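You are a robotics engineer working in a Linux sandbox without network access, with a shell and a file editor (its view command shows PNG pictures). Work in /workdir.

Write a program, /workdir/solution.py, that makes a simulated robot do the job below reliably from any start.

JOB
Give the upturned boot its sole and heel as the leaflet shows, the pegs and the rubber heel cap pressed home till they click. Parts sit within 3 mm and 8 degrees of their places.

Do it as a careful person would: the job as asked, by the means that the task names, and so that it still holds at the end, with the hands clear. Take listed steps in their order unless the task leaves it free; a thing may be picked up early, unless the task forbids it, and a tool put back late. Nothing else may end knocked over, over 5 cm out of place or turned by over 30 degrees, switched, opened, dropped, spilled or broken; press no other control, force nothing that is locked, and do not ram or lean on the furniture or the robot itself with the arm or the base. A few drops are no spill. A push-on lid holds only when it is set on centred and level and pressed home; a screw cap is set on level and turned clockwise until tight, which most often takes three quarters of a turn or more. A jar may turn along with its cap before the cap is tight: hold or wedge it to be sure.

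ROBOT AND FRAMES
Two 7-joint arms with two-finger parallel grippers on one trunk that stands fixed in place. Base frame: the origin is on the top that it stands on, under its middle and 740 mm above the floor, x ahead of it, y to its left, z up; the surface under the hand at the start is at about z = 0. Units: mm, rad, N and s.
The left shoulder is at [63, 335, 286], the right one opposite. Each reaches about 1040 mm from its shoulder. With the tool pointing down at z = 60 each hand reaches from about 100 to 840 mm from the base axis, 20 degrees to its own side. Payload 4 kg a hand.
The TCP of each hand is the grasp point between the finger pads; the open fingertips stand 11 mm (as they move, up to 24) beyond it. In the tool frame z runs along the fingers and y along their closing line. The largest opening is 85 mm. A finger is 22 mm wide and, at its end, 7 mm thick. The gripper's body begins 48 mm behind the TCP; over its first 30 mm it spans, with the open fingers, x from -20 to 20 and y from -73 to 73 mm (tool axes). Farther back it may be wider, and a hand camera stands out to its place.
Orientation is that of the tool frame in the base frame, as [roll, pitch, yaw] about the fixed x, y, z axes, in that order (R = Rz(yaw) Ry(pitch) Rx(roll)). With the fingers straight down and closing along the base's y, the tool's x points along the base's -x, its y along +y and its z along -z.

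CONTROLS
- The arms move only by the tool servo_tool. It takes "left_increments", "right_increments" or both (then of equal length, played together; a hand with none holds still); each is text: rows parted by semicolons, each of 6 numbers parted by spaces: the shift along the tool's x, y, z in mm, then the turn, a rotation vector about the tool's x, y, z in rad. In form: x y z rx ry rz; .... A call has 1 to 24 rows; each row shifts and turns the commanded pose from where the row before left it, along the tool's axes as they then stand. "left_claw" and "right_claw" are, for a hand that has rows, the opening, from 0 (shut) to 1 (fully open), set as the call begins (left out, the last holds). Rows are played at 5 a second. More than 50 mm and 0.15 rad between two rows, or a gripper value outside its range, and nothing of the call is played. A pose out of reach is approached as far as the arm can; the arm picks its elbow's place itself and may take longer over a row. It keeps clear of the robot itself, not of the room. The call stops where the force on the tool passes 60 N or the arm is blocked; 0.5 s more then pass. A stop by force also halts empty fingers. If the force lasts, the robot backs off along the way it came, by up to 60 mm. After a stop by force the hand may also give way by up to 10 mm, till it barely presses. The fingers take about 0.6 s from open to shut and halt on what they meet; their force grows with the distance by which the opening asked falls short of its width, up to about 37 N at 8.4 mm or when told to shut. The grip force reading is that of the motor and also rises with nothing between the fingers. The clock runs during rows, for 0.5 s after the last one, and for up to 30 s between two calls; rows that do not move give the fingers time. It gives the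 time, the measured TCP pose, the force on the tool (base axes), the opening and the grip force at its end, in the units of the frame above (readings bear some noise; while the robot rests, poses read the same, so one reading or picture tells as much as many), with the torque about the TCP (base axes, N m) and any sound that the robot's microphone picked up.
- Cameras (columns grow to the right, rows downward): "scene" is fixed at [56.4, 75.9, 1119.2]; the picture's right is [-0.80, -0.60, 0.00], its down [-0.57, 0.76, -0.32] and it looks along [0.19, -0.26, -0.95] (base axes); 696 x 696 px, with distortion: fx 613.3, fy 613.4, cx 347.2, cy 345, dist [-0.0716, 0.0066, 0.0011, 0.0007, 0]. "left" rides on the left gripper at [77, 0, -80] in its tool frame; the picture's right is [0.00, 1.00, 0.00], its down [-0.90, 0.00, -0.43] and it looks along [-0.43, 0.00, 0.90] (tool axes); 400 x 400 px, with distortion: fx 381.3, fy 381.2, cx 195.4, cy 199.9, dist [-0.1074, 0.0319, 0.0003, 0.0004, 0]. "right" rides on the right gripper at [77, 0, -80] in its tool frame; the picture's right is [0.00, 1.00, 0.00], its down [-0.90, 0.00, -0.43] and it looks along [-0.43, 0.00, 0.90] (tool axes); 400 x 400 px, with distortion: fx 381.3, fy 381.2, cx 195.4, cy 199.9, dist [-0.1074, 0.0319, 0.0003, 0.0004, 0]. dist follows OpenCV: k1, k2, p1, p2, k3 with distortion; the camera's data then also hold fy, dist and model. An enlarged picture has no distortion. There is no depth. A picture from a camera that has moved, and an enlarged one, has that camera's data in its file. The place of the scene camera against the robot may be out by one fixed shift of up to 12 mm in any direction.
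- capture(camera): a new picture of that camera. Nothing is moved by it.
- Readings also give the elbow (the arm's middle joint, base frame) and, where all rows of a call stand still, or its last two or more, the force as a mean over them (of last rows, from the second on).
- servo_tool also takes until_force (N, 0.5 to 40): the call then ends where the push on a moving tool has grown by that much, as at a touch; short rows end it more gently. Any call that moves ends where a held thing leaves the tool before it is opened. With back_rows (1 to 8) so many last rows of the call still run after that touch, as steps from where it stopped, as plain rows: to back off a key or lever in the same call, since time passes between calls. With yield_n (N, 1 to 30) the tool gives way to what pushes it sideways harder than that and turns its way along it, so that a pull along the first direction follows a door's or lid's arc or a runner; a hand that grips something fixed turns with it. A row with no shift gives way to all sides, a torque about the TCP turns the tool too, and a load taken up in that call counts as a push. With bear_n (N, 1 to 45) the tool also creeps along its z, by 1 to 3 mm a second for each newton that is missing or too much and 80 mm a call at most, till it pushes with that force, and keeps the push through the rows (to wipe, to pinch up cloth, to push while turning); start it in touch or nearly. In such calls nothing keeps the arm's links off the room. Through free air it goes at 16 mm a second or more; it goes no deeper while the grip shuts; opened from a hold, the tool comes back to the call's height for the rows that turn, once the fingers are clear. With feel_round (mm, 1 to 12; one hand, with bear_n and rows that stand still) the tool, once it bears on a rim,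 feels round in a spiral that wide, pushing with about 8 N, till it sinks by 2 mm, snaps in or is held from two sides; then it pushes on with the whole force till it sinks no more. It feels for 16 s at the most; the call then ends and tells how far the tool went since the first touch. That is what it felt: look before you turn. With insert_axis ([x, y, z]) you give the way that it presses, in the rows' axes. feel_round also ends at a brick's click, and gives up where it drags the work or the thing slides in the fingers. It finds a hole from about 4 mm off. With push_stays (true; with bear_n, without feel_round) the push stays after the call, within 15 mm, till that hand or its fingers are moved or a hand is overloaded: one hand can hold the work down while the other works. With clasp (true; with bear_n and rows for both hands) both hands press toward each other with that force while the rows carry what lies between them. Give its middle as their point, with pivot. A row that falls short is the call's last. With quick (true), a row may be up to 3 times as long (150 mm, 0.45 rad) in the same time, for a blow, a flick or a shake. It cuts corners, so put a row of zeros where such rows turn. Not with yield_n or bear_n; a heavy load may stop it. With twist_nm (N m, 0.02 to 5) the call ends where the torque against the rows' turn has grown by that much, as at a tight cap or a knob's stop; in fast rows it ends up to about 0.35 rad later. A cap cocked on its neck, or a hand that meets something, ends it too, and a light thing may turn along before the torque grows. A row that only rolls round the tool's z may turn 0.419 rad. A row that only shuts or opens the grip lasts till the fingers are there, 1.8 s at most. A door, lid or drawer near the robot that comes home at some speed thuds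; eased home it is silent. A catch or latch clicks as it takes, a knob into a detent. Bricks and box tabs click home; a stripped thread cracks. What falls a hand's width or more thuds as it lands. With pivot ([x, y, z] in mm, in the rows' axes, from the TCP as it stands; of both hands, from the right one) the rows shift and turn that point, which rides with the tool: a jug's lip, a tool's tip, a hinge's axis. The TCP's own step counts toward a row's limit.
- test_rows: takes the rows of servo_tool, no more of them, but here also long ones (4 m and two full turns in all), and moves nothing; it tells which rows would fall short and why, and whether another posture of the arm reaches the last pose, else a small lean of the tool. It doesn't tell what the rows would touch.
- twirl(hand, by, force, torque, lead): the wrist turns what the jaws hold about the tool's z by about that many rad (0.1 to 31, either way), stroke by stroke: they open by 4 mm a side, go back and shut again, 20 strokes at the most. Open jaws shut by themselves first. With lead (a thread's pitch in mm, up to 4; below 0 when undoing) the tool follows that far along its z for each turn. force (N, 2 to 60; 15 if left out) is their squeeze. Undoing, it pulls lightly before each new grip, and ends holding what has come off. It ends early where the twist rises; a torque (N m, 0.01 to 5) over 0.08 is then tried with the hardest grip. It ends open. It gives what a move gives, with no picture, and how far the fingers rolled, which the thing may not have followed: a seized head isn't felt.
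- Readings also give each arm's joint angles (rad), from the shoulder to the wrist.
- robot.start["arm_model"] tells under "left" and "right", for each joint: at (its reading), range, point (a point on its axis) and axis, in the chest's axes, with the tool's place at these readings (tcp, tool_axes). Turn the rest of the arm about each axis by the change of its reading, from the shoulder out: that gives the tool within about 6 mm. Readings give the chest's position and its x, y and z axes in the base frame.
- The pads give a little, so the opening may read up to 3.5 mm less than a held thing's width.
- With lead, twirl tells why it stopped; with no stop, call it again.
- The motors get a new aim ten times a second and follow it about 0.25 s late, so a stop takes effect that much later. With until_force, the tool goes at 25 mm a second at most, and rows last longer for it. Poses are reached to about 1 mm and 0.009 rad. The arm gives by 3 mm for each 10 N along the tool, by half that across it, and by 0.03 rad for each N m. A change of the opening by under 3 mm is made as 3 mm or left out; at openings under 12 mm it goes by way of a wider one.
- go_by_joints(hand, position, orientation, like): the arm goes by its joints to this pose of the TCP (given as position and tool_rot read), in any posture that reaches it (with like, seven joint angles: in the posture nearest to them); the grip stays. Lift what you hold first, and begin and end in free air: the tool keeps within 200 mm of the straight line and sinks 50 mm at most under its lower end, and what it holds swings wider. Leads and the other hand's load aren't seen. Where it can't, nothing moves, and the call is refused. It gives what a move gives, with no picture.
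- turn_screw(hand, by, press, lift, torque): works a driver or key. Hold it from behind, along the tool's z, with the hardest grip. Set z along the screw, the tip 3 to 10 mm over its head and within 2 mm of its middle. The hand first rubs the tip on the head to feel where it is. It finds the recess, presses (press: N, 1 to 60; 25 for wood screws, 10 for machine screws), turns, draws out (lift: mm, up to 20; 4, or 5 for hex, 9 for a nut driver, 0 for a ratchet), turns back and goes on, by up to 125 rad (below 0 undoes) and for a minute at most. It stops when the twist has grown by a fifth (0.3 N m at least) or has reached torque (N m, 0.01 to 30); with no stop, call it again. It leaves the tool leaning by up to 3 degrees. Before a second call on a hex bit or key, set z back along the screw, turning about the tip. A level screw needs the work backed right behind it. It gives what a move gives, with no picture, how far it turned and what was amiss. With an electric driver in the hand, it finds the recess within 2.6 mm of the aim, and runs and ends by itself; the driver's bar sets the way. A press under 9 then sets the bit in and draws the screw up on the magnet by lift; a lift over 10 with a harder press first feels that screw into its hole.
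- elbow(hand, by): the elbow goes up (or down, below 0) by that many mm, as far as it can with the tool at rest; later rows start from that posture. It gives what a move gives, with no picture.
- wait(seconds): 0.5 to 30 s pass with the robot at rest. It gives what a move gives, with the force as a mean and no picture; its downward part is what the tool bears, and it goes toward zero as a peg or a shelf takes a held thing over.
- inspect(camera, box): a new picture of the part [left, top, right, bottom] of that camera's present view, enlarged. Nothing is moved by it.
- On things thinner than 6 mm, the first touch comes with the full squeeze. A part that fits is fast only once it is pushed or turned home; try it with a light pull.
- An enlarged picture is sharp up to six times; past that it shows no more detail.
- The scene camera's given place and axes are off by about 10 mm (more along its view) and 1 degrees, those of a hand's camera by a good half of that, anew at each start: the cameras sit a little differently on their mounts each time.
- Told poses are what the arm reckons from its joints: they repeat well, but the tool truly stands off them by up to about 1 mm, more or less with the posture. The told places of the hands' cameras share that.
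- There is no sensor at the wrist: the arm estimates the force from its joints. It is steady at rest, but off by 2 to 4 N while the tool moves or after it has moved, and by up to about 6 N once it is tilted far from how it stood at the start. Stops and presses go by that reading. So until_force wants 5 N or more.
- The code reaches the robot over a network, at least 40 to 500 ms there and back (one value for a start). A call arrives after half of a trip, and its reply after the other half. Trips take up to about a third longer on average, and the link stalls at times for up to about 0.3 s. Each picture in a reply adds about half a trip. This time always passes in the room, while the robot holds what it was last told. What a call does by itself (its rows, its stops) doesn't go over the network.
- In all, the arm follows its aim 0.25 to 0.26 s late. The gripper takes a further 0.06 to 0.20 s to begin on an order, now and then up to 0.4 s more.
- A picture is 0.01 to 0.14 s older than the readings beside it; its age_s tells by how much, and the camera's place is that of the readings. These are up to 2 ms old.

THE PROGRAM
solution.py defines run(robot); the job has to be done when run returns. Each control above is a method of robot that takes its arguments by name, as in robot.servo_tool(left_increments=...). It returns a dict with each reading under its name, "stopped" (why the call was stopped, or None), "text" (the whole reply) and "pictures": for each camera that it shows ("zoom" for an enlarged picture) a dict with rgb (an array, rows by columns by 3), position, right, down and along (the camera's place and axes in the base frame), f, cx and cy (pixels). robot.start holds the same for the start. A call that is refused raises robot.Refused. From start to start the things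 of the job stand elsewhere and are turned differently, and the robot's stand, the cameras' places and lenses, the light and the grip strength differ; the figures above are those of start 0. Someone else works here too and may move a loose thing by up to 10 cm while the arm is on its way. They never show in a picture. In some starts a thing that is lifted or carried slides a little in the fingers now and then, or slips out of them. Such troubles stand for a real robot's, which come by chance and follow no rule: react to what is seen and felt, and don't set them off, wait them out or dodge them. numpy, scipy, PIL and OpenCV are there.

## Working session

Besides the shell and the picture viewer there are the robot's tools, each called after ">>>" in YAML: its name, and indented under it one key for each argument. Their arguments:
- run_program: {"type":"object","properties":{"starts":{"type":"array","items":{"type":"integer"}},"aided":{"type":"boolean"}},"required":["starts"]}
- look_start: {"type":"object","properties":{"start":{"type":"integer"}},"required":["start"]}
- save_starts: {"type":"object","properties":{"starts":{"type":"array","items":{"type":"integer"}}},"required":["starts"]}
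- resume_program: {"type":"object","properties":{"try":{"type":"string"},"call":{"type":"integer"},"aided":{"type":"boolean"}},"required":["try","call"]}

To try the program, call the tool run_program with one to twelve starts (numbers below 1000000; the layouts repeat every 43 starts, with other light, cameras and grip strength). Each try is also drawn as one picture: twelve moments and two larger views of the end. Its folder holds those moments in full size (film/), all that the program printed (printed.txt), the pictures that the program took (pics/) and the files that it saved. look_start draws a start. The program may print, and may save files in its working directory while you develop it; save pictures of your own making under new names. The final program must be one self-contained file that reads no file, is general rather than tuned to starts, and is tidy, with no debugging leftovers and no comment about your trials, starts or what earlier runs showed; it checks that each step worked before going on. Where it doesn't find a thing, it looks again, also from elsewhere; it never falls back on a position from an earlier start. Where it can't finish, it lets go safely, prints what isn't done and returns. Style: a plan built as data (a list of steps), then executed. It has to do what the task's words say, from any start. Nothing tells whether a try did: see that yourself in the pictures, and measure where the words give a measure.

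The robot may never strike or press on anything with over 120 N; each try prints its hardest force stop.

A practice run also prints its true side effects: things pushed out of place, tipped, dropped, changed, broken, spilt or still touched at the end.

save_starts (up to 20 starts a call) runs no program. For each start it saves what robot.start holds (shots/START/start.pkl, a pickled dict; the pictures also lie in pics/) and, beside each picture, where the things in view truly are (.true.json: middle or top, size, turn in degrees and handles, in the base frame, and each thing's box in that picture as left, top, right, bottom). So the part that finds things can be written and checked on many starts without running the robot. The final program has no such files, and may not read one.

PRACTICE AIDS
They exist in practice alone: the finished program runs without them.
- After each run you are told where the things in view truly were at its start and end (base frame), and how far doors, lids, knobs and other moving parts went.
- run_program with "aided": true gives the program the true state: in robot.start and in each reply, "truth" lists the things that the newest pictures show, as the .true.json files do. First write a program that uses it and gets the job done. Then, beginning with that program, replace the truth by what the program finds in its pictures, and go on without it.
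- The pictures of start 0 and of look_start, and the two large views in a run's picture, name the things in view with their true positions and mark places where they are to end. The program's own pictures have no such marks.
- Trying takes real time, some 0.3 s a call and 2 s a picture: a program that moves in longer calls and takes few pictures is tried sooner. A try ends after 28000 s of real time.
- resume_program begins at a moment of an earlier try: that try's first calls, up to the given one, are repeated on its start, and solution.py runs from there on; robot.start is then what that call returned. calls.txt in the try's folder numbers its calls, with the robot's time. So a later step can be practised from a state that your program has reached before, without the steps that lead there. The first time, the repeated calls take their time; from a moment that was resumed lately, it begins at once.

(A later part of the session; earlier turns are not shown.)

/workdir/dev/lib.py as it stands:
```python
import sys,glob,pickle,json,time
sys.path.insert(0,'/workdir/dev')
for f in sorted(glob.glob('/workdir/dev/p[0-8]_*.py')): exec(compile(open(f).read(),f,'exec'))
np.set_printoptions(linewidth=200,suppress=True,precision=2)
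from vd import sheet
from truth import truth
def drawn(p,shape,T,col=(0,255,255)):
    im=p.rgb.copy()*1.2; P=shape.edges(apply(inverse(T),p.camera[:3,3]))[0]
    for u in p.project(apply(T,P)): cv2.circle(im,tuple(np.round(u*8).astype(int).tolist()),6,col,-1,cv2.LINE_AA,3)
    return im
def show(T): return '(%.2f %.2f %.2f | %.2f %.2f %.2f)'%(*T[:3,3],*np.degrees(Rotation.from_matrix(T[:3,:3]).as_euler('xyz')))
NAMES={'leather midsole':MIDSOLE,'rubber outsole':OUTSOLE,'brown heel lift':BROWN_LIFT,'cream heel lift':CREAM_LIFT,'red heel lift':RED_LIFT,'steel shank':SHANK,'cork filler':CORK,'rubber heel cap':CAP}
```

```bash
cd /workdir && cat dev/p6_parts.py dev/p8_run.py dev/x_debug.py build.sh dev/lg.sh
```

```text
# ----------------------------------------------------------------------------------------------------- finding parts

# shape is the part as it shows; side is 1 where it lies right way up and -1 where it lies upside down.
Sighting = namedtuple("Sighting", "shape side pose doubt pictures")
PEDESTAL = 17.0         # height at which the small parts are laid out


def corners(shape, frame, margin):
    """The corners of a box round a posed shape."""
    points = shape.edges(shape.middle + [300, 0, 100])[0]
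    return apply(frame, list(product(*zip(points.min(0) - margin, points.max(0) + margin))))


def tilted(shape, frame, **angles):
    return frame @ move(*shape.middle, **angles) @ move(*-shape.middle)


def guesses(shape, level):
    """Poses, with their doubts, in which a plate may lie where its colour was seen."""
    if shape is PEG_BLOCK:
        yield level, doubt(5, 5, 0.3, 0.005, 0.005, 0.1)
    elif shape.arched:
        for pitch, yaw in product((0, -0.3, 0.3), (0, np.pi)):
            yield tilted(shape, level, yaw=yaw, pitch=pitch), doubt(10, 10, 15, 0.25, 0.25, 0.1)
    else:
        yield level, doubt(5, 5, 10, 0.01, 0.01, 0.1)
        for roll, pitch in ((0, 0), (0.3, 0), (-0.3, 0), (0, 0.3), (0, -0.3)):
            yield tilted(shape, level, roll=roll, pitch=pitch), doubt(5, 5, 10, 0.2, 0.2, 0.2)


def readings(shape, picture, point, radius):
    """The ways in which a loose part may lie near a point, by the colours in a picture."""
    if shape is PEG:
        for (outline, placing), spread in zip(PEG_OUTLINES, (doubt(8, 4, 4, 0.1, 0.05, 0.01), doubt(4, 4, 5, 0.01, 0.01, 0.01))):
            for hint in spot(outline, picture, point[2] + outline.top - 10, point, radius):
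                yield from [Sighting(PEG, 1, hint.pose @ placing, spread, [])] * (hint.score > 0.3)
    else:
        for side in (1, -1) if shape.arched else (1,):
            model = shape if side > 0 else shape.reshaped(side)
            for hint in spot(model, picture, point[2], point, radius, count=2):
                if hint.score > 0.3:
                    yield from (Sighting(model, side, *guess, []) for guess in guesses(model, hint.pose))


def recognise(shape, picture, point, radius):
    """The reading of a picture that its edges bear out best, or None."""
    best, support = None, 0.7
    for reading in readings(shape, picture, point, radius):
        found = fit(reading.shape, [picture], reading.pose, reading.doubt, 3 + shape.size / 30)
        if found.support > support:
            best, support = reading._replace(pose=found.pose), found.support + 0.03
        if found.support > 0.9:
            break
    return best


def examine(bench, arm, shape, point):
    """Looks for a loose part near a point, and measures it in an enlarged picture. Gives the sighting or None."""
    rough = recognise(shape, bench.take_in(arm.look()), point, 50 if point[2] < 100 else 90)
    if rough is None:
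        return None
    picture = arm.look(corners(rough.shape, rough.pose, 10))
    spread = rough.doubt + doubt(0, 0, 0, 0.02, 0.02, 0)
    found = fit(rough.shape, [picture], rough.pose, spread, 3)
    return rough._replace(pose=found.pose, doubt=spread, pictures=[picture]) if found.support > 0.6 else None


def with_side(found):
    """The sighting of a small plate that has tumbled, with the side that it shows: the shank's back has no rib, the
    cap's has holes, and a lift's outline is not quite the same on both sides."""
    shape, picture = found.shape, found.pictures[-1]
    if shape is SHANK:
        over = relief(picture, found.pose @ move(z=2.5), 15, 4.3) < 0.02
    elif shape is CAP:
        over = relief(picture, found.pose @ move(HOLES[0][0], 0, CAP.top), 1.5, 18) > 0.07
    elif shape in (BROWN_LIFT, CREAM_LIFT, RED_LIFT):
        right, wrong = (fit(model, [picture], found.pose, found.doubt, 2).misfit for model in (shape, shape.reshaped(-1)))
        over = wrong < 0.85 * right
    else:
        over = False
    return found._replace(shape=shape.reshaped(-1), side=-1) if over else found


def leads(bench, shape, places):
    """Points where a plate may lie: the given ones, then what pictures hint at, with new pictures as they run out."""
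    height = PEDESTAL + shape.thickness if 40 < shape.size < 100 else 12
    read, faint = [], []
    yield from places
    while True:
        unread = [picture for picture in bench.overviews if picture not in read]
        if unread:
            read.append(unread[-1])
            hints = [hint for hint in spot(shape, unread[-1], height) if hint.score > 0.35]
            faint = sorted(faint + [hint for hint in hints if hint.score <= 0.6], key=lambda hint: hint.score)[-4:]
            yield from (apply(hint.pose, shape.middle) for hint in hints if hint.score > 0.6)
        elif faint:
            yield apply(faint.pop().pose, shape.middle)
        elif not bench.explore(places[0] if places else bench.room.boot[:3, 3]):
            return


def search(bench, shape, points):
    """Looks closely at one point after another until a loose part is found. Gives its sighting or None."""
    tried = []
    for point in points:
        if all(length(point - other) > 45 for other in tried) and bench.room.leaflet_distance(point[None])[0] > -25:
            tried.append(point)
            arm = bench.view(point, 190 + 0.55 * shape.size)
            found = arm and examine(bench, arm, shape, point)
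            if found:
                return found
    return None


def above_block(points):
    return points[..., 2] > 14


def peg_in_block(bench):
    """The sighting of a peg that stands in the block, or None."""
    block = search(bench, PEG_BLOCK, leads(bench, PEG_BLOCK, []))
    if block is None:
        return None
    slots = [block.pose @ move(x, 0, 4.0) for x in (-40, 0, 40)
             if not open_hole(block.pictures[-1], block.pose @ move(x, 0, PEG_BLOCK.top))]
    slot = max(slots, key=lambda slot: length(slot[:3, 3] - bench.right.linkage.shoulder), default=None)
    return None if slot is None else Sighting(PEG, 1, slot, doubt(1, 1, 0.7, 0.015, 0.015, 0.01), [])


def locate(bench, shape, places):
    """Finds a loose part, first at the places where it was last known to be."""
    if shape is PEG:
        found = (search(bench, PEG, places) or peg_in_block(bench)
                 or search(bench, PEG, leads(bench, PEG_OUTLINES[0][0], places)))
    else:
        found = search(bench, shape, leads(bench, shape, places))
    if found is None:
        raise Trouble("it was not found")
    return found
ATTEMPTS = 12


def persist(name, attempt, *arguments):
    """Repeats an attempt until it tells of success."""
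    for _ in range(ATTEMPTS):
        try:
            if attempt(*arguments):
                return
        except Trouble as trouble:
            print(f"{name}: {trouble}")
    raise Trouble(f"{name} did not succeed")


def prepare(bench):
    persist("the survey of the table", bench.survey)
    for arm in bench.arms.values():
        persist(f"truing the {arm.name} camera", bench.true_camera, arm)


def execute(bench, plan):
    """Carries out the steps in their order. Gives the fitter that was at work last, and the steps that are not done."""
    for number, step in enumerate(plan):
        fitter = Fitter(bench, step)
        try:
            persist(f"fitting the {step.name}", fitter.attempt)
        except Trouble:
            return fitter, plan[number:]
        if step.shape is PEG:
            bench.room.pegs.append(step.seat[:2, 3])
    return fitter, []


def run(robot):
    bench, undone = Bench(robot), PLAN
    try:
        prepare(bench)
        fitter, undone = execute(bench, PLAN)
        fitter.recover()
        if fitter.held is not None:
            fitter.set_down()
        bench.active.line(raised(bench.active.aim, 60), until_force=10)
    except Trouble as trouble:
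        print(f"Stopped: {trouble}.")
    print(f"Not done: {', '.join(step.name for step in undone)}." if undone else "The sole and the heel are fitted.")


# ---- development harness
import pickle as _pk, time as _time, traceback as _tb, builtins as _bi
np.set_printoptions(linewidth=200, suppress=True, precision=2)
_log=open('log.txt','w'); _state={'t':0,'calls':0}; _sum=[]
def log(*a): _bi.print(*a,file=_log); _log.flush()
def print(*a): _bi.print('[%.0f]'%_state['t'],*a); log('>>>',*a)
def show(T): return '(%.2f %.2f %.2f | %.2f %.2f %.2f)'%(*T[:3,3],*np.degrees(Rotation.from_matrix(T[:3,:3]).as_euler('xyz')))
_NAME={id(v):k for k,v in list(globals().items()) if isinstance(v,(Plate,Peg))}
_pics=[]; _fits=[]; _rooms=[]
_pinit=Picture.__init__
def _init(self,data,lens,tool=None,width=None,*a,**k):
    _pinit(self,data,lens,tool,width,*a,**k); self.n=len(_pics)
    _pics.append(dict(data=data,tool=tool,width=width,error=lens.error.copy(),hue=lens.table_hue.copy()))
Picture.__init__=_init
_fit=fit
def fit(shape,picture,guess,guess_doubt,*a,**k):
    f=_fit(shape,picture,guess,guess_doubt,*a,**k)
    _fits.append((_NAME.get(id(shape)),[p.n for p in picture],guess,guess_doubt,tuple(f),[p.lens.error.copy() for p in picture],a[0] if a else 4))
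    g=gap(guess@move(*shape.middle),f.pose@move(*shape.middle))
    log('   fit%d %s p%s %s sup %.2f moved %s'%(len(_fits)-1,_NAME.get(id(shape)),[p.n for p in picture],show(f.pose),f.support,g*[1,1,1,57.3,57.3,57.3]))
    return f
_call=Arm.call
def _c(self,control,**a):
    r=_call(self,control,**a); self._last=(control,a,r); _state['t']=r['t']; _state['calls']+=1; return r
Arm.call=_c
def _wrap(name):
    f=getattr(Arm,name)
    def g(self,target,*a,**k):
        try: return f(self,target,*a,**k)
        finally:
            if hasattr(self,'_last'):
                c,aa,r=self._last; e=gap(target,self.tool)
                extra=' '.join(l for l in r['text'].split('\n') if not l.startswith(('left_','right_','left joints','right joints','chest','t:','stopped')))
                log('  %s %s t%.0f #%d %s err %s w%.1f F%s %s %s %s'%(self.name[0],name,r['t'],_state['calls']+len(_pics)-2,target[:3,3].round(1),e*[1,1,1,57.3,57.3,57.3],self.width,self.force.round(0),{a:(round(float(b),1) if np.isscalar(b) else '') for a,b in k.items() if a!='rest'} or '',(r['stopped'] or '')[:150],extra))
    setattr(Arm,name,g)
_wrap('line'); _wrap('travel')
def _dumpstate(b,name):
    st=dict(call=_state['calls']+len(_pics)-2+_state.get('offset',0),room=dict(vars(b.room)),boots=b.boots,active=b.active.name,unseen=b.unseen,
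        overviews=[(_pics[p.n]['data'],'left' if p.lens is b.left.lens else 'right',p.tool,p.width,p.clear.astype(np.float16)) for p in b.overviews],
        arms={n:dict(aim=a.aim,barred=a.barred,lens=dict(vars(a.lens))) for n,a in b.arms.items()})
    _states[name]=st; return st['call']
_states={}
_finit=Fitter.__init__
def _fi(self,bench,step):
    log('STEP',step.name,'call',_dumpstate(bench,step.name)); _finit(self,bench,step)
Fitter.__init__=_fi
_fatt=Fitter.attempt
def _fa(self):
    r=_fatt(self)
    if not r: print(self.step.name+': attempt returned False')
    return r
Fitter.attempt=_fa
_cg=Fitter.choose_grip
def _cgw(self):
    t=_time.time(); out=_cg(self); log('  grip',out[0].name,show(out[1].tool),'pitch',out[1].pitch,'cost %.1f'%out[1].cost,'side',self.found.side,'cpu %.1f'%(_time.time()-t)); return out
Fitter.choose_grip=_cgw
for _n in ('set_down','press'):
    def _w(self,_f=getattr(Fitter,_n),_n=_n):
        print(self.step.name+': '+_n); return _f(self)
    setattr(Fitter,_n,_w)
class _Proxy:
    def __init__(s,robot,start): s._r=robot; s.start=start
    def __getattr__(s,k): return getattr(s._r,k)
def restore(robot,run,name):
    states,start=_pk.load(open(f'/workdir/runs/{run}/states.pkl','rb')); st=states[name]
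    b=Bench(_Proxy(robot,start)); vars(b.room).update(st['room']); b.boots=st['boots']; b.active=b.arms[st['active']]; b.unseen=st['unseen']
    for n,a in b.arms.items():
        if n+'_position' in robot.start: a.read(robot.start)
        a.aim=st['arms'][n]['aim']; a.barred=st['arms'][n]['barred']; vars(a.lens).update(st['arms'][n]['lens'])
    for data,n,tool,width,clear in st['overviews']:
        p=Picture(data,b.arms[n].lens,tool,width); p.clear=np.float32(clear); b.overviews.append(p)
    for a in b.arms.values(): a.call('wait',seconds=0.5)
    _state['start']=start
    return b,PLAN[[s.name for s in PLAN].index(name):]
_run=globals().get('experiment',run)
def run(robot):
    t=_time.time()
    try: _run(robot)
    except Exception: print(_tb.format_exc()[-700:])
    _pk.dump((_pics,_fits),open('debug.pkl','wb')); _pk.dump((_states,_state.get('start',dict(robot.start))),open('states.pkl','wb')); print('pictures',len(_pics),'real %.0f'%(_time.time()-t))
#!/bin/sh
# build.sh [final|exp]
cd /workdir
case "$1" in
final) cat dev/p[0-8]_*.py > solution.py;;
exp) cat dev/p[0-8]_*.py dev/x_exp.py dev/x_debug.py > solution.py;;
*) cat dev/p[0-8]_*.py dev/x_debug.py > solution.py;;
esac
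python3 -m py_compile solution.py && wc -l solution.py
#!/bin/sh
# lg.sh RUN_startN 'step regex' [max lines]
awk -v p="$2" '/^STEP/{on=($0~p)} on' /workdir/runs/$1/log.txt | sed -e 's/stopped in row/row/; s/(right hand)//; s/(left hand)//; s/; the commanded pose.*line, as[a-z ]*//; s/; the commanded pose is now the measured one//; s/the force on the tool changed by as much as was asked/FORCE/; s/  */ /g' | cut -c1-${4:-210} | head -${3:-60}
```

>>> run_program:
  starts: [17,10,0]

```text
start 17: the program ran to its end; ended at 706 s after 361 calls; force stops 0; side effects: none; picture: runs/024_start17/film.png
truly, at the start (base frame, mm): leather midsole middle [174.0, 90.0, 5.0], turned -56.0 degrees; rubber outsole middle [292.0, 308.0, 12.0], turned 52.0 degrees; brown heel lift middle [465.0, -338.0, 19.0], turned -93.0 degrees; cream heel lift middle [473.0, -169.0, 19.0], turned -93.0 degrees; red heel lift middle [469.0, -254.0, 19.0], turned -93.0 degrees; steel shank middle [373.0, -165.0, 19.0], turned -93.0 degrees; cork filler middle [369.0, -250.0, 19.0], turned -93.0 degrees; beech peg middle [240.0, -117.0, 21.0], turned -87.0 degrees; beech peg middle [242.0, -157.0, 21.0], turned -87.0 degrees; beech peg middle [244.0, -197.0, 21.0], turned -87.0 degrees; rubber heel cap middle [365.0, -335.0, 21.0], turned -93.0 degrees; leaflet middle [641.0, 67.0, 133.0], turned -90.0 degrees; spindle middle [396.0, -806.0, 24.0], turned -90.0 degrees
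truly, at the end (base frame, mm): leather midsole middle [318.0, 47.0, 150.0], turned -90.0 degrees; rubber outsole middle [318.0, 46.0, 154.0], turned -90.0 degrees; brown heel lift middle [317.0, 114.0, 154.0], turned -90.0 degrees; cream heel lift middle [316.0, 114.0, 159.0], turned -90.0 degrees; red heel lift middle [316.0, 114.0, 163.0], turned -90.0 degrees; beech peg middle [329.0, 104.0, 152.0], turned -90.0 degrees; rubber heel cap middle [317.0, 113.0, 170.0], turned -92.0 degrees; sole board middle [411.0, 305.0, 14.0], turned -85.0 degrees; leaflet middle [641.0, 67.0, 133.0], turned -90.0 degrees; peg block middle [241.0, -156.0, 8.0], turned -87.0 degrees
[242] peg 3: press
[254] peg 3: attempt returned False
[311] fitting the peg 3: the left arm refused a move: it found no way there; nothing moved
[319] fitting the peg 3: the left arm refused a move: it found no way there; nothing moved
[323] peg 3: set_down
[336] peg 3: attempt returned False
solution.py:1389: UserWarning: Gimbal lock detected. Setting third angle to zero since it is not possible to uniquely determine all angles.
  self.arm, self.grip = arm, grip = self.choose_grip()
[490] fitting the leather midsole: its holes missed the pegs
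[706] The sole and the heel are fitted.
[706] pictures 115 real 418

start 10: the program ran to its end; ended at 304 s after 112 calls; force stops 0; side effects: none; picture: runs/024_start10/film.png
truly, at the start (base frame, mm): leather midsole middle [298.0, 253.0, 5.0], turned -6.0 degrees; rubber outsole middle [216.0, 486.0, 15.0], turned -94.0 degrees; brown heel lift middle [429.0, -189.0, 19.0], turned -84.0 degrees; cream heel lift middle [411.0, -21.0, 19.0], turned -84.0 degrees; red heel lift middle [420.0, -106.0, 19.0], turned -84.0 degrees; steel shank middle [312.0, -33.0, 19.0], turned -84.0 degrees; cork filler middle [321.0, -117.0, 19.0], turned -84.0 degrees; beech peg middle [141.0, 20.0, 21.0], turned -112.0 degrees; beech peg middle [126.0, -17.0, 21.0], turned -112.0 degrees; beech peg middle [111.0, -54.0, 21.0], turned -112.0 degrees; rubber heel cap middle [330.0, -201.0, 21.0], turned -84.0 degrees; leaflet middle [589.0, 158.0, 133.0], turned -90.0 degrees; heel board middle [366.0, -112.0, 9.0], turned -84.0 degrees; peg block middle [126.0, -17.0, 8.0], turned -112.0 degrees
truly, at the end (base frame, mm): leather midsole middle [298.0, 253.0, 5.0], turned -6.0 degrees; rubber outsole middle [216.0, 486.0, 15.0], turned -94.0 degrees; brown heel lift middle [429.0, -189.0, 19.0], turned -84.0 degrees; red heel lift middle [420.0, -106.0, 19.0], turned -84.0 degrees; steel shank middle [312.0, -33.0, 19.0], turned -84.0 degrees; cork filler middle [321.0, -117.0, 19.0], turned -84.0 degrees; beech peg middle [131.0, 250.0, 3.0], turned 82.0 degrees; beech peg middle [126.0, -17.0, 21.0], turned -112.0 degrees; beech peg middle [111.0, -54.0, 21.0], turned -112.0 degrees; rubber heel cap middle [330.0, -201.0, 21.0], turned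 -84.0 degrees; peg block middle [126.0, -17.0, 8.0], turned -112.0 degrees; heel board middle [366.0, -112.0, 9.0], turned -84.0 degrees
[185] fitting the peg 1: it did not find its way in
[218] fitting the peg 1: it did not find its way in
[226] peg 1: set_down
[238] peg 1: attempt returned False
[279] fitting the peg 1: it did not find its way in
[303] )
                     ~~~~~~~^^^^^^^^^^^^^
  File "solution.py", line 1604, in execute
    persist(f"fitting the {step.name}", fitter.attempt)
    ~~~~~~~^^^^^^^^^^^^^^^^^^^^^^^^^^^^^^^^^^^^^^^^^^^^
  File "solution.py", line 1586, in persist
    if attempt(*arguments):
       ~~~~~~~^^^^^^^^^^^^
  File "solution.py", line 1674, in _fa
    r=_fatt(self)
  File "solution.py", line 1326, in attempt
    self.found = found = with_side(found) if self.tumbled else found
                         ~~~~~~~~~^^^^^^^
  File "solution.py", line 1089, in with_side
    shape, picture = found.shape, found.pictures[-1]
                                  ~~~~~~~~~~~~~~^^^^
IndexError: list index out of range

[303] pictures 41 real 181

start 0: the program ran to its end; ended at 367 s after 168 calls; force stops 0; side effects: none; picture: runs/024_start0/film.png
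truly, at the start (base frame, mm): leather midsole middle [363.0, 218.0, 14.0], turned -173.0 degrees; rubber outsole middle [132.0, 94.0, 9.0], turned -108.0 degrees; brown heel lift middle [479.0, -531.0, 19.0], turned -86.0 degrees; cream heel lift middle [467.0, -361.0, 19.0], turned -86.0 degrees; red heel lift middle [473.0, -447.0, 19.0], turned -86.0 degrees; steel shank middle [368.0, -370.0, 19.0], turned -86.0 degrees; cork filler middle [374.0, -455.0, 19.0], turned -86.0 degrees; beech peg middle [216.0, -394.0, 21.0], turned -78.0 degrees; beech peg middle [224.0, -433.0, 21.0], turned -78.0 degrees; rubber heel cap middle [380.0, -539.0, 21.0], turned -86.0 degrees; leaflet middle [630.0, -61.0, 133.0], turned -85.0 degrees; heel board middle [419.0, -451.0, 9.0], turned -86.0 degrees; peg block middle [216.0, -394.0, 8.0], turned -78.0 degrees
truly, at the end (base frame, mm): leather midsole middle [363.0, 218.0, 14.0], turned -173.0 degrees; rubber outsole middle [132.0, 94.0, 9.0], turned -108.0 degrees; brown heel lift middle [479.0, -531.0, 19.0], turned -86.0 degrees; red heel lift middle [473.0, -447.0, 19.0], turned -86.0 degrees; steel shank middle [368.0, -370.0, 19.0], turned -86.0 degrees; cork filler middle [374.0, -455.0, 19.0], turned -86.0 degrees; beech peg middle [210.0, -355.0, 21.0], turned -77.0 degrees; beech peg middle [309.0, -236.0, 3.0], turned -99.0 degrees; beech peg middle [305.0, -96.0, 152.0], turned 0.0 degrees; rubber heel cap middle [380.0, -539.0, 21.0], turned -86.0 degrees; peg block middle [218.0, -394.0, 8.0], turned -78.0 degrees; heel board middle [419.0, -451.0, 9.0], turned -86.0 degrees; leaflet middle [630.0, -61.0, 133.0], turned -85.0 degrees; sole board middle [272.0, 159.0, 14.0], turned -97.0 degrees
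[186] fitting the peg 2: the fingers did not close on it
[234] fitting the peg 2: the right arm was stopped on its way: stopped (right hand): the held thing left the tool; the commanded pose is now the measured one
[246] fitting the peg 2: no hand can take it where it lies
[262] fitting the peg 2: no hand can take it where it lies
[280] fitting the peg 2: no hand can take it where it lies
[299] fitting the peg 2: no hand can take it where it lies
[312] fitting the peg 2: no hand can take it where it lies
[323] fitting the peg 2: no hand can take it where it lies
[333] fitting the peg 2: no hand can take it where it lies
[343] fitting the peg 2: no hand can take it where it lies
[353] fitting the peg 2: no hand can take it where it lies
[363] fitting the peg 2: no hand can take it where it lies
[367] Not done: peg 2, peg 3, steel shank, cork filler, leather midsole, rubber outsole, brown heel lift, cream heel lift, red heel lift, rubber heel cap.
[367] pictures 68 real 214
```

```bash
cd /workdir && dev/lg.sh 024_start17 'peg 3' 90 250
```

```text
STEP peg 3 call 83
 r travel t206 #84 [ 259.3 -123.2 179.8] err [-0.01 0.53 -0.03 0.21 0.29 -0.06] w14.8 F[-0. -1. -0.] 
 r line t208 #85 [ 259.3 -123.2 179.8] err [ 0.13 0.39 0.17 0.21 0.23 -0.06] w85.3 F[-0. -1. -0.] {'opening': 85.0} 
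 fit36 PEG_BLOCK p[34] (239.75 -157.36 -3.91 | -0.08 0.19 93.20) sup 0.99 moved [-0.26 0.86 0.09 -0.08 0.19 -2.8 ]
 fit37 PEG_BLOCK p[35] (239.88 -157.35 -3.80 | -0.65 1.34 93.58) sup 0.98 moved [ 0.32 0.03 0.11 -0.57 1.15 0.4 ]
 r travel t211 #88 [ 359.7 -232. 127.5] err [-0.34 0.46 0.35 0.21 0. 0.19] w85.3 F[-1. -1. -0.] 
 fit38 PEG p[36] (348.43 -231.55 9.58 | -178.98 89.45 178.89) sup 0.67 moved [-4.41 0.83 2.4 2.13 0.55 0. ]
 r travel t214 #90 [ 226.5 -179.2 127.5] err [-0.72 -0.2 0.15 -0.09 0.34 -0.17] w85.3 F[-1. 1. -1.] 
 fit39 PEG p[37] (242.91 -196.59 1.06 | 0.07 0.04 36.00) sup 0.73 moved [ 0.42 0.17 -0.94 0.07 0.04 0. ]
 fit40 PEG p[37] (242.52 -197.15 -0.30 | 0.06 0.07 24.00) sup 0.74 moved [ 1.84 2.5 -2.3 0.06 0.07 0. ]
 fit41 PEG p[37] (244.41 -194.23 -0.24 | 0.16 0.07 36.00) sup 0.56 moved [-0.31 0.64 -2.24 0.16 0.07 0. ]
 fit42 PEG p[38] (238.72 -202.72 -4.03 | -2.60 7.81 35.82) sup 1.00 moved [-4.65 -1.7 -5.27 -2.66 7.77 -0.01]
 grip right (0.00 0.00 45.10 | 180.00 0.00 0.00) pitch 0 cost 0.0 side 1 cpu 0.2
 r travel t216 #93 [ 246.2 -192.2 85.1] err [-0.15 0.39 0.49 0.03 0. 0.3 ] w85.3 F[-1. 0. -0.] 
 r line t218 #94 [ 246.2 -192.2 85.1] err [-0.14 0.03 0.47 -0.12 0.01 0.01] w15.1 F[-1. -0. -0.] {'opening': 15.0} 
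 fit43 PEG p[38, 39] (240.68 -197.80 -1.33 | -0.13 3.80 35.92) sup 0.90 moved [ 2.86 1.94 3.36 2.47 -4.01 -0. ]
 r line t220 #96 [ 244.3 -195. 67.6] err [ 0.05 -0.43 -0.28 -0.09 -0.1 -0.18] w15.1 F[-1. -0. 0.] {'until_force': 15.0} 
 r line t222 #97 [ 243. -196. 43.7] err [-0.32 -0.31 0. -0.09 -0.1 -0.18] w15.1 F[-1. 0. 0.] {'until_force': 8.0} 
 r line t224 #98 [ 243. -196. 43.7] err [-0.32 -0.31 0. -0.09 -0.1 -0.18] w6.1 F[-2. 1. 0.] {'opening': 0.0} 
 r line t225 #99 [ 243. -196. 88.7] err [ 0.04 0.06 0.18 -0.09 -0.1 -0.18] w6.1 F[-1. -1. -1.] 
 fit44 PEG p[40] (239.59 -197.53 43.92 | 1.13 4.17 35.92) sup 0.87 moved [-0.99 0.85 0.37 1.26 0.38 -0. ]
 r travel t233 #103 [316.5 127.3 207.5] err [-0.2 -0.16 0.14 0.17 0.01 0.19] w6.1 F[-1. 0. -1.] 
 fit45 PEG p[41] (316.57 126.89 162.58 | -0.19 -0.42 74.94) sup 0.16 moved [ 0.23 -0.27 -0.08 -0.36 -0.4 0.01]
 fit46 PEG p[41] (311.64 118.70 167.80 | 0.99 21.68 74.61) sup 0.95 moved [-2.47 1.98 3.92 0.87 21.69 -0.54]
 r line t235 #105 [316.4 120.6 187.1] err [ 0.08 0.34 -0.52 -0.17 0.29 -0.11] w6.1 F[-2. 1. -2.] {'until_force': 8.0} 
 r line t239 #106 [316.4 120.6 187.1] err [-0.17 -0.21 18.46 0.23 2.3 -0.29] w6.1 F[-1. 1. 0.] {'bear_n': 15.0, 'feel_round': 4.0, 'insert_axis': ''} row 2 : it sank and bears again, or is held from two sides the right tool went since the first touch
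 r line t240 #107 [318.6 127. 169.9] err [ 0.01 -0.06 -0.33 0.11 0. -0. ] w14.8 F[-1. 0. 2.] {'opening': 15.1} heard: thud
 r line t242 #108 [318.6 127. 214.9] err [ 0.4 0.07 -0.36 -0. -0.06 -0. ] w14.8 F[-1. 0. -1.] 
>>> peg 3: press
 r travel t245 #109 [319.8 125.9 238.7] err [ 0.07 0.05 0.1 -0.21 0.17 -0.11] w14.8 F[-1. -0. -1.] 
 r line t247 #110 [319.8 125.9 207.7] err [-0.22 0.12 0.5 -0.09 0.17 -0.11] w0.0 F[-1. -1. -0.] {'opening': 0.0} 
 r line t252 #111 [319.8 125.9 173.7] err [-0.24 0.02 0.8 -0.09 0.17 -0.11] w0.0 F[-1. -0. -0.] {'until_force': 25.0} 
 r line t254 #112 [319.8 125.9 238.7] err [-0.39 -0.15 0.5 -0.21 0.29 -0.11] w0.0 F[-0. 1. -1.] 
>>> peg 3: attempt returned False
 r travel t257 #113 [ 320.9 -260.1 330. ] err [-0.58 0.24 0.2 0.02 0.29 0.22] w0.0 F[-1. 0. -1.] 
 l travel t262 #114 [291.9 137.9 227.3] err [-0.75 0. 0.12 0.14 0.17 0.18] w85.3 F[1. 0. 0.] 
 l travel t263 #116 [294.5 136.3 265.3] err [-0.17 0.4 -0.35 0.02 0.28 0.18] w85.3 F[ 1. -0. 0.] 
 fit47 PEG p[43] (331.66 156.48 142.60 | -0.42 -0.84 36.00) sup 0.66 moved [ 1.93 0.53 0.55 -0.42 -0.84 -0. ]
 fit48 PEG p[43] (330.72 160.28 142.95 | -0.39 -0.88 36.00) sup 0.57 moved [ 1.69 0.45 0.91 -0.39 -0.88 0. ]
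 fit49 PEG p[43] (329.51 164.64 140.51 | -0.37 -0.78 36.00) sup 0.64 moved [ 2.07 1.63 -1.53 -0.37 -0.78 -0. ]
 r travel t268 #118 [ 389.2 -520. 660. ] err [-0.14 -0.03 -0.38 -0.03 0.22 -0.07] w0.0 F[ 0. 0. -2.] 
 l travel t270 #119 [ 230.1 -143.2 183. ] err [-0.18 0.22 0.44 -0.09 -0. -0.01] w85.3 F[1. 0. 1.] 
 fit50 PEG_BLOCK p[44] (238.85 -156.18 -3.89 | -0.00 -0.08 92.70) sup 0.99 moved [-0.17 0.57 0.11 -0. -0.08 2.7 ]
 fit51 PEG_BLOCK p[45] (239.30 -156.62 -3.62 | -0.21 -1.07 92.63) sup 0.99 moved [-0.74 -0.37 0.27 -0.2 -0.99 -0.07]
 l travel t273 #122 [294.5 136.3 265.3] err [-0.58 0.12 -0.71 -0.06 0.11 -0.09] w85.3 F[ 1. -1. 1.] 
 fit52 PEG p[46] (329.80 164.31 143.40 | -0.34 -0.97 36.00) sup 0.74 moved [ 2.05 1.18 1.35 -0.34 -0.97 -0. ]
 fit53 PEG p[46] (330.35 162.17 143.36 | -0.52 -1.00 36.00) sup 0.70 moved [ 2.46 2.23 1.31 -0.52 -1. -0. ]
 fit54 PEG p[46] (332.04 156.35 142.80 | -0.16 -1.11 36.00) sup 0.67 moved [ 1.61 -0.52 0.75 -0.16 -1.11 0. ]
 fit55 PEG p[47] (330.17 164.00 143.27 | -0.41 -1.41 36.00) sup 0.44 moved [-0.03 -0.45 -0.13 -0.07 -0.45 -0. ]
 l travel t282 #125 [323. 217.3 125.3] err [ 0.09 -0.32 -0.09 -0.02 0.11 0.12] w85.3 F[1. 0. 0.] 
 fit56 PEG p[48] (331.17 177.33 -2.28 | 179.08 89.49 -76.22) sup 0.93 moved [ 7.44 -0.3 -0.42 -2.7 0.51 -0. ]
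 fit57 PEG p[49] (331.07 177.02 8.05 | 179.38 89.33 -75.92) sup 1.00 moved [-10.29 0.18 -0.37 0. 0.16 -0. ]
 grip left (-23.34 0.00 5.19 | 180.00 -80.00 -0.00) pitch -10 cost 0.0 side 1 cpu 0.3
 l travel t297 #129 [327.6 190.4 75.6] err [-0.49 -0.1 -0.16 -0.2 0.07 0.08] w85.3 F[1. 0. 2.] 
 l line t299 #130 [327.6 190.4 75.6] err [ 0.45 0.06 -0.54 0.08 -0.05 -0.03] w14.5 F[ 2. -1. 1.] {'opening': 15.0} 
 fit58 PEG p[49, 50] (331.21 176.51 9.72 | 3.60 89.88 108.28) sup 1.00 moved [-1.9 -0.01 -0.54 0.02 -0.79 0. ]
 l line t301 #132 [328.9 185.5 56.7] err [ 0.26 -0.22 0.38 0.31 -0.2 0. ] w14.5 F[-1. -0. 0.] {'until_force': 15.0} 
 l line t303 #133 [329.9 181.5 33.1] err [ 0.08 -0.07 -0.35 0.2 -0.2 0. ] w14.5 F[-1. 1. 2.] {'until_force': 8.0} 
 l line t305 #134 [329.9 181.5 33.1] err [ 0.02 0.02 -0.54 0.2 -0.2 0. ] w5.5 F[1. 0. 2.] {'opening': 0.0} 
 l line t307 #135 [329.9 181.5 78.1] err [-0.17 0.6 -0.71 0.2 -0.2 0. ] w5.5 F[-0. 1. -0.] 
 fit59 PEG p[51] (330.82 176.71 54.58 | -2.24 89.01 102.55) sup 0.91 moved [ 0.09 0.94 0.43 -0.11 -0.87 -0.05]
 l travel t311 #138 [333.7 141.8 191.6] err [-83.63 -45.54 -17.99 -54.38 82.21 -37.84] w5.5 F[-0. -1. 0.] 
>>> fitting the peg 3: the left arm refused a move: it found no way there; nothing moved
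 l line t313 #139 [325.6 198.1 270. ] err [-0.09 -0.09 -0.09 0.09 0.2 0.06] w5.5 F[-0. -1. 1.] {'opening': 0.0} 
 l travel t316 #140 [326.5 194.4 97.7] err [ 0.25 0. 0.73 0.02 -0.22 0.3 ] w5.5 F[2. 0. 1.] 
 fit60 PEG p[52] (327.28 189.18 72.85 | -40.86 89.59 63.68) sup 0.94 moved [-0.14 -0.26 -0.2 0.01 -0.12 0. ]
 l travel t319 #142 [328.5 145.8 191.4] err [-85.38 -25.76 -24.98 -41.35 85.42 -28.07] w5.5 F[0. 1. 0.] 
>>> fitting the peg 3: the left arm refused a move: it found no way there; nothing moved
 l line t320 #143 [326.5 194.4 270. ] err [-0.02 0.27 0.21 0.07 0.07 -0.09] w5.5 F[0. 0. 0.] {'opening': 0.0} 
 l travel t323 #144 [326.5 194.4 97.7] err [-0.04 -0.56 0.07 0.12 -0.22 0.19] w5.5 F[ 2. -0. 0.] 
 fit61 PEG p[53] (326.95 189.20 73.41 | -13.51 89.41 91.08) sup 0.94 moved [ 0.06 -0.3 0.27 0.04 -0.27 0.01]
>>> peg 3: set_down
 l travel t329 #147 [430. 120. 86.1] err [-0.09 0.05 0.76 0.13 -0.31 0.19] w5.5 F[ 0. -1. 0.] 
 l line t333 #148 [430. 120. 26.1] err [ 0.41 -0.19 -0.35 0.13 -0.31 0.19] w5.5 F[ 0. -0. 0.] {'until_force': 7.0} 
 l line t334 #149 [430. 120. 26.1] err [ 0.3 -0.21 -0.43 0.13 -0.31 0.19] w14.8 F[ 0. -0. 1.] {'opening': 15.0} 
 l line t336 #150 [427. 131.3 92.6] err [ 0.51 0.05 -1. 0.13 -0.31 0.19] w14.8 F[-2. -2. 0.] 
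>>> peg 3: attempt returned False
 l travel t341 #152 [291.2 117.4 227.3] err [-0.43 -0.26 -0.3 0. 0.11 0.09] w14.8 F[2. 0. 2.] 
 l line t343 #153 [291.2 117.4 227.3] err [-0.47 -0.26 -0.2 0. 0.11 0.09] w84.7 F[2. 0. 2.] {'opening': 85.0} 
 l travel t346 #155 [404.2 123.4 123.3] err [-0.22 0.12 0.43 0.08 -0.18 0.03] w84.7 F[1. 0. 2.] 
 fit62 PEG p[55] (429.71 114.72 -4.37 | -0.74 89.81 103.26) sup 0.89 moved [ 7.31 1.01 -0.33 -2. -0.19 0. ]
 fit63 PEG p[55] (425.98 130.03 -2.80 | -0.74 89.93 102.37) sup 0.46 moved [ 5.78 0.79 -1.84 -1.12 -0.07 -0. ]
 fit64 PEG p[55] (424.32 142.73 1.11 | -0.20 0.33 36.00) sup 0.33 moved [-1. 1.09 1.11 -0.2 0.33 0. ]
 fit65 PEG p[55] (426.48 141.29 -4.03 | -0.01 0.08 36.00) sup 0.59 moved [ 1.06 1.64 -4.03 -0.01 0.08 0. ]
 fit66 PEG p[55] (429.76 120.73 0.64 | 0.10 0.09 36.00) sup 0.21 moved [-2.38 -0.53 0.64 0.1 0.09 0. ]
 fit67 PEG p[56] (429.79 115.30 -2.45 | -0.48 89.57 103.92) sup 0.96 moved [-1.98 -0.09 0.54 -0.4 -0.24 0. ]
 grip left (-21.80 -0.00 5.25 | -0.00 90.00 0.00) pitch 0 cost 0.0 side 1 cpu 0.4
 l travel t356 #159 [428.6 119.9 69.7] err [-0.47 0.61 0.09 0.2 -0.15 -0.2 ] w84.7 F[ 1. -1. 1.] 
 l line t358 #160 [428.6 119.9 69.7] err [-0.02 -0.31 0.18 0.2 -0.26 -0.2 ] w15.1 F[ 1. -2. 1.] {'opening': 15.0} 
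 fit68 PEG p[56, 57] (430.27 115.57 1.72 | -177.41 89.84 -72.94) sup 0.96 moved [-3.99 -0.51 0.18 -0.07 0.59 -0. ]
```

```bash
cd /workdir && dev/lg.sh 024_start10 'peg 1' 90 330
```

```text
STEP peg 1 call 44
 r travel t138 #45 [137.7 0.3 172.7] err [ 0.38 0.24 0.45 0.17 -0.23 -0.23] w85.2 F[-1. 0. -1.] 
 fit19 PEG_BLOCK p[23] (125.52 -16.73 -4.01 | 0.00 -0.06 68.52) sup 0.89 moved [-0.35 -0.49 -0.01 0. -0.05 2.52]
 fit20 PEG_BLOCK p[24] (125.50 -16.70 -4.02 | 0.06 -0.88 68.53) sup 0.89 moved [-0.22 0.01 -0.02 0.06 -0.83 0.01]
 grip right (-0.00 0.00 45.10 | 180.00 0.00 15.00) pitch 0 cost 0.0 side 1 cpu 0.3
 r travel t149 #48 [139.7 19.1 90.7] err [-0. 0.2 -0.41 0.08 -0.24 -0.06] w85.2 F[ 0. 2. -1.] 
 r line t151 #49 [139.7 19.1 90.7] err [ 0.1 0.18 -0.51 0.08 -0.24 -0.06] w14.8 F[ 0. 2. -1.] {'opening': 15.0} 
 fit21 PEG p[25] (140.68 19.55 0.84 | 0.24 -0.92 68.53) sup 1.00 moved [-0.65 -0.9 0.26 0.17 -0.04 0. ]
 r line t153 #51 [140.5 18.4 69.9] err [-0.05 -0.24 0.14 -0.08 -0.32 -0.06] w14.8 F[-2. 1. 1.] {'until_force': 15.0} 
 r line t156 #52 [140.6 18.8 45.9] err [ 0.04 -0.4 0.34 -0.08 -0.44 -0.06] w14.8 F[-1. 0. -1.] {'until_force': 8.0} 
 r line t158 #53 [140.6 18.8 45.9] err [-0.26 -0.36 0.53 0.33 -0.03 -0.12] w5.5 F[-2. 1. -1.] {'opening': 0.0} 
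 r line t160 #54 [140.6 18.8 90.9] err [-0.38 0.26 -0.27 0.33 -0.03 -0.12] w5.5 F[-1. 0. -2.] 
 fit22 PEG p[26] (140.41 18.07 46.20 | -1.03 5.35 68.52) sup 1.00 moved [ 0.36 0.72 -0.52 -1.27 6.28 0.04]
 r travel t165 #57 [253.9 150.2 207.5] err [ 0.68 0.43 0.17 -0.03 -0.05 0.15] w5.5 F[-1. -0. -0.] 
 fit23 PEG p[27] (254.85 153.73 162.68 | 0.36 0.50 60.05) sup 0.75 moved [-0.86 0.02 0.11 0.38 0.45 0.04]
 fit24 PEG p[27] (254.87 153.78 162.81 | 0.33 0.58 60.05) sup 0.75 moved [-0.79 0.04 0.24 0.35 0.53 0.04]
 fit25 PEG p[27] (252.05 143.47 164.40 | -4.77 19.19 59.26) sup 0.75 moved [-5.63 -1.21 0.82 -4.58 19.17 0.06]
 r line t167 #59 [254.1 150.9 191.4] err [-0.61 -0.03 -0.01 0.23 -0.1 0.16] w5.5 F[-1. 1. 0.] {'until_force': 8.0} 
 r line t185 #60 [254.1 150.9 191.4] err [-7.77 0.42 14.46 0.65 0.7 -0.4 ] w6.0 F[-6. 6. 6.] {'bear_n': 15.0, 'feel_round': 4.0, 'insert_axis': ''} the right tool went since the first touch: [-1.2, -6.6, -6.9]
>>> fitting the peg 1: it did not find its way in
 r line t186 #61 [254.1 150.9 191.4] err [-7.87 0.45 14.45 0.65 0.7 -0.4 ] w6.0 F[-6. 6. 6.] {'opening': 0.0} 
 r line t188 #62 [254.1 150.9 226.4] err [-12.48 4.48 18.58 0.48 0.01 -0.01] w6.0 F[ 0. 1. -0.] {'until_force': 15.0} 
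 r travel t193 #64 [139.6 18.8 113.2] err [ 0. -0. -0.12 -0.21 0.05 -0.06] w6.0 F[-0. 0. -1.] 
 fit26 PEG p[28] (139.47 19.81 68.05 | -0.71 4.87 68.47) sup 0.88 moved [ 1.99 0.47 -0.22 0.62 -0.76 0.03]
 r travel t198 #67 [253.4 149.4 207.7] err [-0.34 0.13 0.74 0.06 0.1 0.12] w5.5 F[-0. 2. -0.] 
 fit27 PEG p[29] (255.47 154.12 162.24 | 0.24 -2.58 60.03) sup 0.47 moved [-0.22 -0.37 0.32 0.14 -2.51 -0.02]
 fit28 PEG p[29] (255.26 153.36 161.19 | -1.60 5.10 59.85) sup 0.69 moved [ 1.33 -0.02 -0.79 -1.68 5.18 -0.13]
 fit29 PEG p[29] (251.92 142.79 163.22 | -2.30 9.40 59.67) sup 0.82 moved [-8.2 -2.21 1.09 -2.36 9.48 -0.2 ]
 r line t200 #69 [254.3 153.2 190.8] err [ 0.21 0.33 -0.03 0.03 0.02 0.12] w5.5 F[-2. 1. -1.] {'until_force': 8.0} 
 r line t218 #70 [254.3 153.2 190.8] err [-2.55 -6.64 13.7 -0.96 0.19 2.22] w5.5 F[-0. -3. 9.] {'bear_n': 15.0, 'feel_round': 4.0, 'insert_axis': ''} the right tool went since the first touch: [-6.1, 2.4, -2.2]
>>> fitting the peg 1: it did not find its way in
 r line t219 #71 [254.3 153.2 190.8] err [-0.53 -8.12 14.23 -0.7 0.49 2.12] w5.5 F[-1. 2. 7.] {'opening': 0.0} 
 r line t222 #72 [254.3 153.2 225.8] err [-3.28 -8.82 18.12 -0.48 0.2 2.17] w5.5 F[-2. 1. 0.] {'until_force': 15.0} 
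 r travel t226 #74 [139.6 18.8 113.2] err [-0.3 0.03 0.18 0.13 0.22 0.05] w5.5 F[ 0. 1. -0.] 
 fit30 PEG p[30] (138.34 9.12 69.79 | -1.60 9.74 68.21) sup 0.64 moved [-0.57 -0.5 -0.11 1.11 -4.53 0.1 ]
 fit31 PEG p[30] (137.80 11.01 69.19 | -0.10 2.55 68.31) sup 0.79 moved [ -1.06 0.27 -0.57 2.6 -11.72 0.08]
 fit32 PEG p[30] (137.64 8.90 65.97 | 0.23 0.75 68.34) sup 0.79 moved [ -2.75 -0.29 -4.34 2.93 -13.52 0.11]
>>> peg 1: set_down
 l travel t229 #76 [427.1 428.4 660. ] err [-0.32 -0.43 -0.01 -0.09 -0.12 -0.14] w85.2 F[ 1. 4. -1.] 
 r travel t231 #77 [130. 120. 104.6] err [-0.12 -0.19 0.07 0.09 -0.11 0.05] w5.5 F[-0. 1. -1.] 
 r line t234 #78 [130. 120. 44.6] err [ 0. 0. 0.17 0.09 -0.11 0.05] w5.5 F[-1. 2. -0.] {'until_force': 7.0} 
 r line t236 #79 [130. 120. 44.6] err [-0.21 -0.08 0.27 0.09 -0.11 0.11] w14.8 F[-1. 2. -0.] {'opening': 15.0} 
 r line t238 #80 [130. 120. 112.1] err [ 0.4 -0.05 -0.73 0.09 0. 0.11] w14.8 F[-0. 2. -0.] 
>>> peg 1: attempt returned False
 r travel t241 #81 [235.1 130.3 216.8] err [-0.08 0.35 -0.24 0.01 0.11 0.23] w14.8 F[-2. 1. 0.] 
 r line t243 #82 [235.1 130.3 216.8] err [-0.3 -0.03 -0.1 -0.08 0.11 0.12] w84.8 F[-2. 1. 0.] {'opening': 85.0} 
 r travel t248 #85 [123.4 85.3 113. ] err [-0.31 -0.35 0.28 -0.03 0.23 -0.17] w85.2 F[-1. 2. -0.] 
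 fit33 PEG p[32] (127.85 101.53 -1.91 | 0.13 89.76 84.55) sup 0.94 moved [ 4.84 -0.43 -0.35 -0.42 -0.24 0. ]
 fit34 PEG p[33] (127.92 101.77 0.76 | -0.07 89.00 84.49) sup 0.99 moved [-2.9 -0. 0.26 -0.14 -0.77 -0. ]
 grip right (-23.34 0.00 5.31 | 0.00 -80.00 180.00) pitch 10 cost 0.0 side 1 cpu 1.9
 r travel t252 #88 [127.6 98.1 70.4] err [ 0.14 -0.27 -0.36 -0.1 -0.23 0.05] w85.2 F[-2. 2. -0.] 
 r line t255 #89 [127.6 98.1 70.4] err [-0.08 0.04 -0.09 -0.1 -0.12 0.05] w15.1 F[-2. 2. -0.] {'opening': 15.0} 
 fit35 PEG p[33, 34] (127.91 101.52 1.35 | -0.01 87.23 84.50) sup 1.00 moved [-1.12 -0.03 -0.25 0.05 -1.77 -0. ]
 r line t257 #91 [127.8 100.4 49.8] err [-0.2 -0.17 -0.52 -0.09 -0.28 -0. ] w15.1 F[-1. 2. 0.] {'until_force': 15.0} 
 r line t259 #92 [128.3 105.7 26.4] err [ 0.02 0.19 0.13 -0.09 -0.17 -0. ] w15.1 F[-2. 1. -0.] {'until_force': 8.0} 
 r line t261 #93 [128.3 105.7 26.4] err [-0.14 -0.2 0.2 -0.09 -0.17 -0. ] w6.0 F[-3. 1. 0.] {'opening': 0.0} 
 r line t263 #94 [128.3 105.7 71.4] err [ 0.65 0.34 -0.34 -0.09 -0.17 -0. ] w6.0 F[-1. 2. -1.] 
 fit36 PEG p[35] (127.84 102.81 48.16 | 165.91 89.71 -109.43) sup 0.92 moved [-0.16 0.78 0.65 -0.15 3.05 0.07]
 r travel t271 #97 [277.7 147.4 193.8] err [ 0.55 0.29 -0.06 0.14 -0.01 0.02] w6.0 F[ 1. 1. -4.] 
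 fit37 PEG p[36] (255.58 152.60 196.28 | -179.86 -2.19 165.05) sup 1.00 moved [-0.22 -0.99 0.35 0.15 2.18 -0.03]
 r line t273 #99 [277.2 148.5 179.1] err [ 0.12 0.18 0.19 -0.09 -0.07 0.03] w6.0 F[ 2. -1. -3.] {'until_force': 8.0} 
 r line t279 #100 [277.2 148.5 179.1] err [12.29 3.12 6.52 -0.43 -0.18 -0.01] w0.0 F[ 2. 0. -4.] {'bear_n': 15.0, 'feel_round': 4.0, 'insert_axis': ''} row 2 : the held thing left the tool the right tool went since the first touch: [-3.9, -1.8, -7.7] heard: thud
>>> fitting the peg 1: it did not find its way in
 r line t281 #101 [273.4 146.3 165.5] err [-0.39 -0.1 -0.08 0. 0.11 -0.01] w0.0 F[ 2. 0. -4.] {'opening': 0.0} 
 r travel t288 #103 [245.3 124.7 216.8] err [-0.12 -0.44 -0.04 0.05 0.17 -0.06] w0.0 F[-3. 3. -1.] 
 r line t290 #104 [245.3 124.7 216.8] err [-0.04 -0.37 0.1 0.01 0.17 0.04] w85.2 F[-3. 3. -1.] {'opening': 85.0} 
 r travel t292 #106 [258.1 84.6 257.6] err [-0.86 0.18 -0.17 -0.05 0.28 0.04] w85.2 F[-2. 2. -1.] 
 fit38 PEG p[38] (198.09 192.05 145.35 | -0.16 -0.11 36.00) sup 0.24 moved [ 1.69 -4.04 0.69 -0.16 -0.11 0. ]
 fit39 PEG p[38] (184.82 199.80 149.40 | 0.07 -0.05 36.00) sup 0.33 moved [-2.36 7.43 4.74 0.07 -0.05 0. ]
 fit40 PEG p[38] (200.63 193.11 141.39 | 0.17 -0.17 36.00) sup 0.34 moved [ 0.29 -0.84 -3.28 0.17 -0.17 -0. ]
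 r travel t296 #108 [ 293.8 -195. 330. ] err [-0.42 -0.13 0. -0.09 0.17 0.09] w85.2 F[-2. 1. -0.] 
 r travel t298 #109 [ 330. -330. 330.] err [ 0.6 0.7 0.3 -0.02 -0.29 -0.11] w85.2 F[-1. 2. -1.] 
 l travel t303 #110 [126.7 2.3 173.6] err [-0.21 0.37 0.58 0.14 -0.12 0.18] w85.2 F[-1. -1. -0.] 
 fit41 PEG_BLOCK p[39] (126.09 -16.11 -3.99 | -0.02 -0.04 68.37) sup 0.89 moved [ 1.16 -0.08 0.01 -0.02 -0.04 2.37]
 fit42 PEG_BLOCK p[40] (125.60 -17.18 -3.96 | -0.00 -0.49 68.36) sup 0.88 moved [-1.31 0.06 0.03 0.01 -0.45 -0.01]
>>> )
 ~~~~~~~^^^^^^^^^^^^^
 File "solution.py", line 1604, in execute
 persist(f"fitting the {step.name}", fitter.attempt)
 ~~~~~~~^^^^^^^^^^^^^^^^^^^^^^^^^^^^^^^^^^^^^^^^^^^^
 File "solution.py", line 1586, in persist
 if attempt(*arguments):
 ~~~~~~~^^^^^^^^^^^^
 File "solution.py", line 1674, in _fa
 r=_fatt(self)
 File "solution.py", line 1326, in attempt
 self.found = found = with_side(found) if self.tumbled else found
 ~~~~~~~~~^^^^^^^
 File "solution.py", line 1089, in with_side
 shape, picture = found.shape, found.pictures[-1]
```

```bash
cd /workdir && cat dev/dv.py; python3 dev/dv.py 024_start17 p35 42 43 44 45 46 && cp pics/a.png pics/b.png && python3 dev/dv.py 024_start10 21 22 23 25 27 29 30 37
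```

```text
from lib import *
def load(run):
    d=glob.glob(f'/workdir/runs/{run}*/debug.pkl')[-1] if '_' not in run else f'/workdir/runs/{run}/debug.pkl'
    return pickle.load(open(d,'rb'))
def pic(P,n,error=None):
    r=P[n]; l=Lens(); l.error=r['error'] if error is None else error; l.table_hue=r['hue']; p=Picture(r['data'],l,r['tool'],r['width']); return p
if __name__=='__main__':
    P,F=load(sys.argv[1]); ims=[]
    for a in sys.argv[2:]:
        if a[0]=='p': im=pic(P,int(a[1:])).rgb*1.2
        else:
            k=0 if a[-1]=='a' else -1; name,n,g,gd,f,e=F[int(a.rstrip('a'))][:6]; im=drawn(pic(P,n[k],e[k]),globals()[name],f[0])
        im=np.ascontiguousarray(im); cv2.putText(im,a,(3,16),0,0.6,(255,0,0),2); ims.append(im)
    sheet(ims,'/workdir/pics/a.png',min(4,len(ims)),380,1)
```

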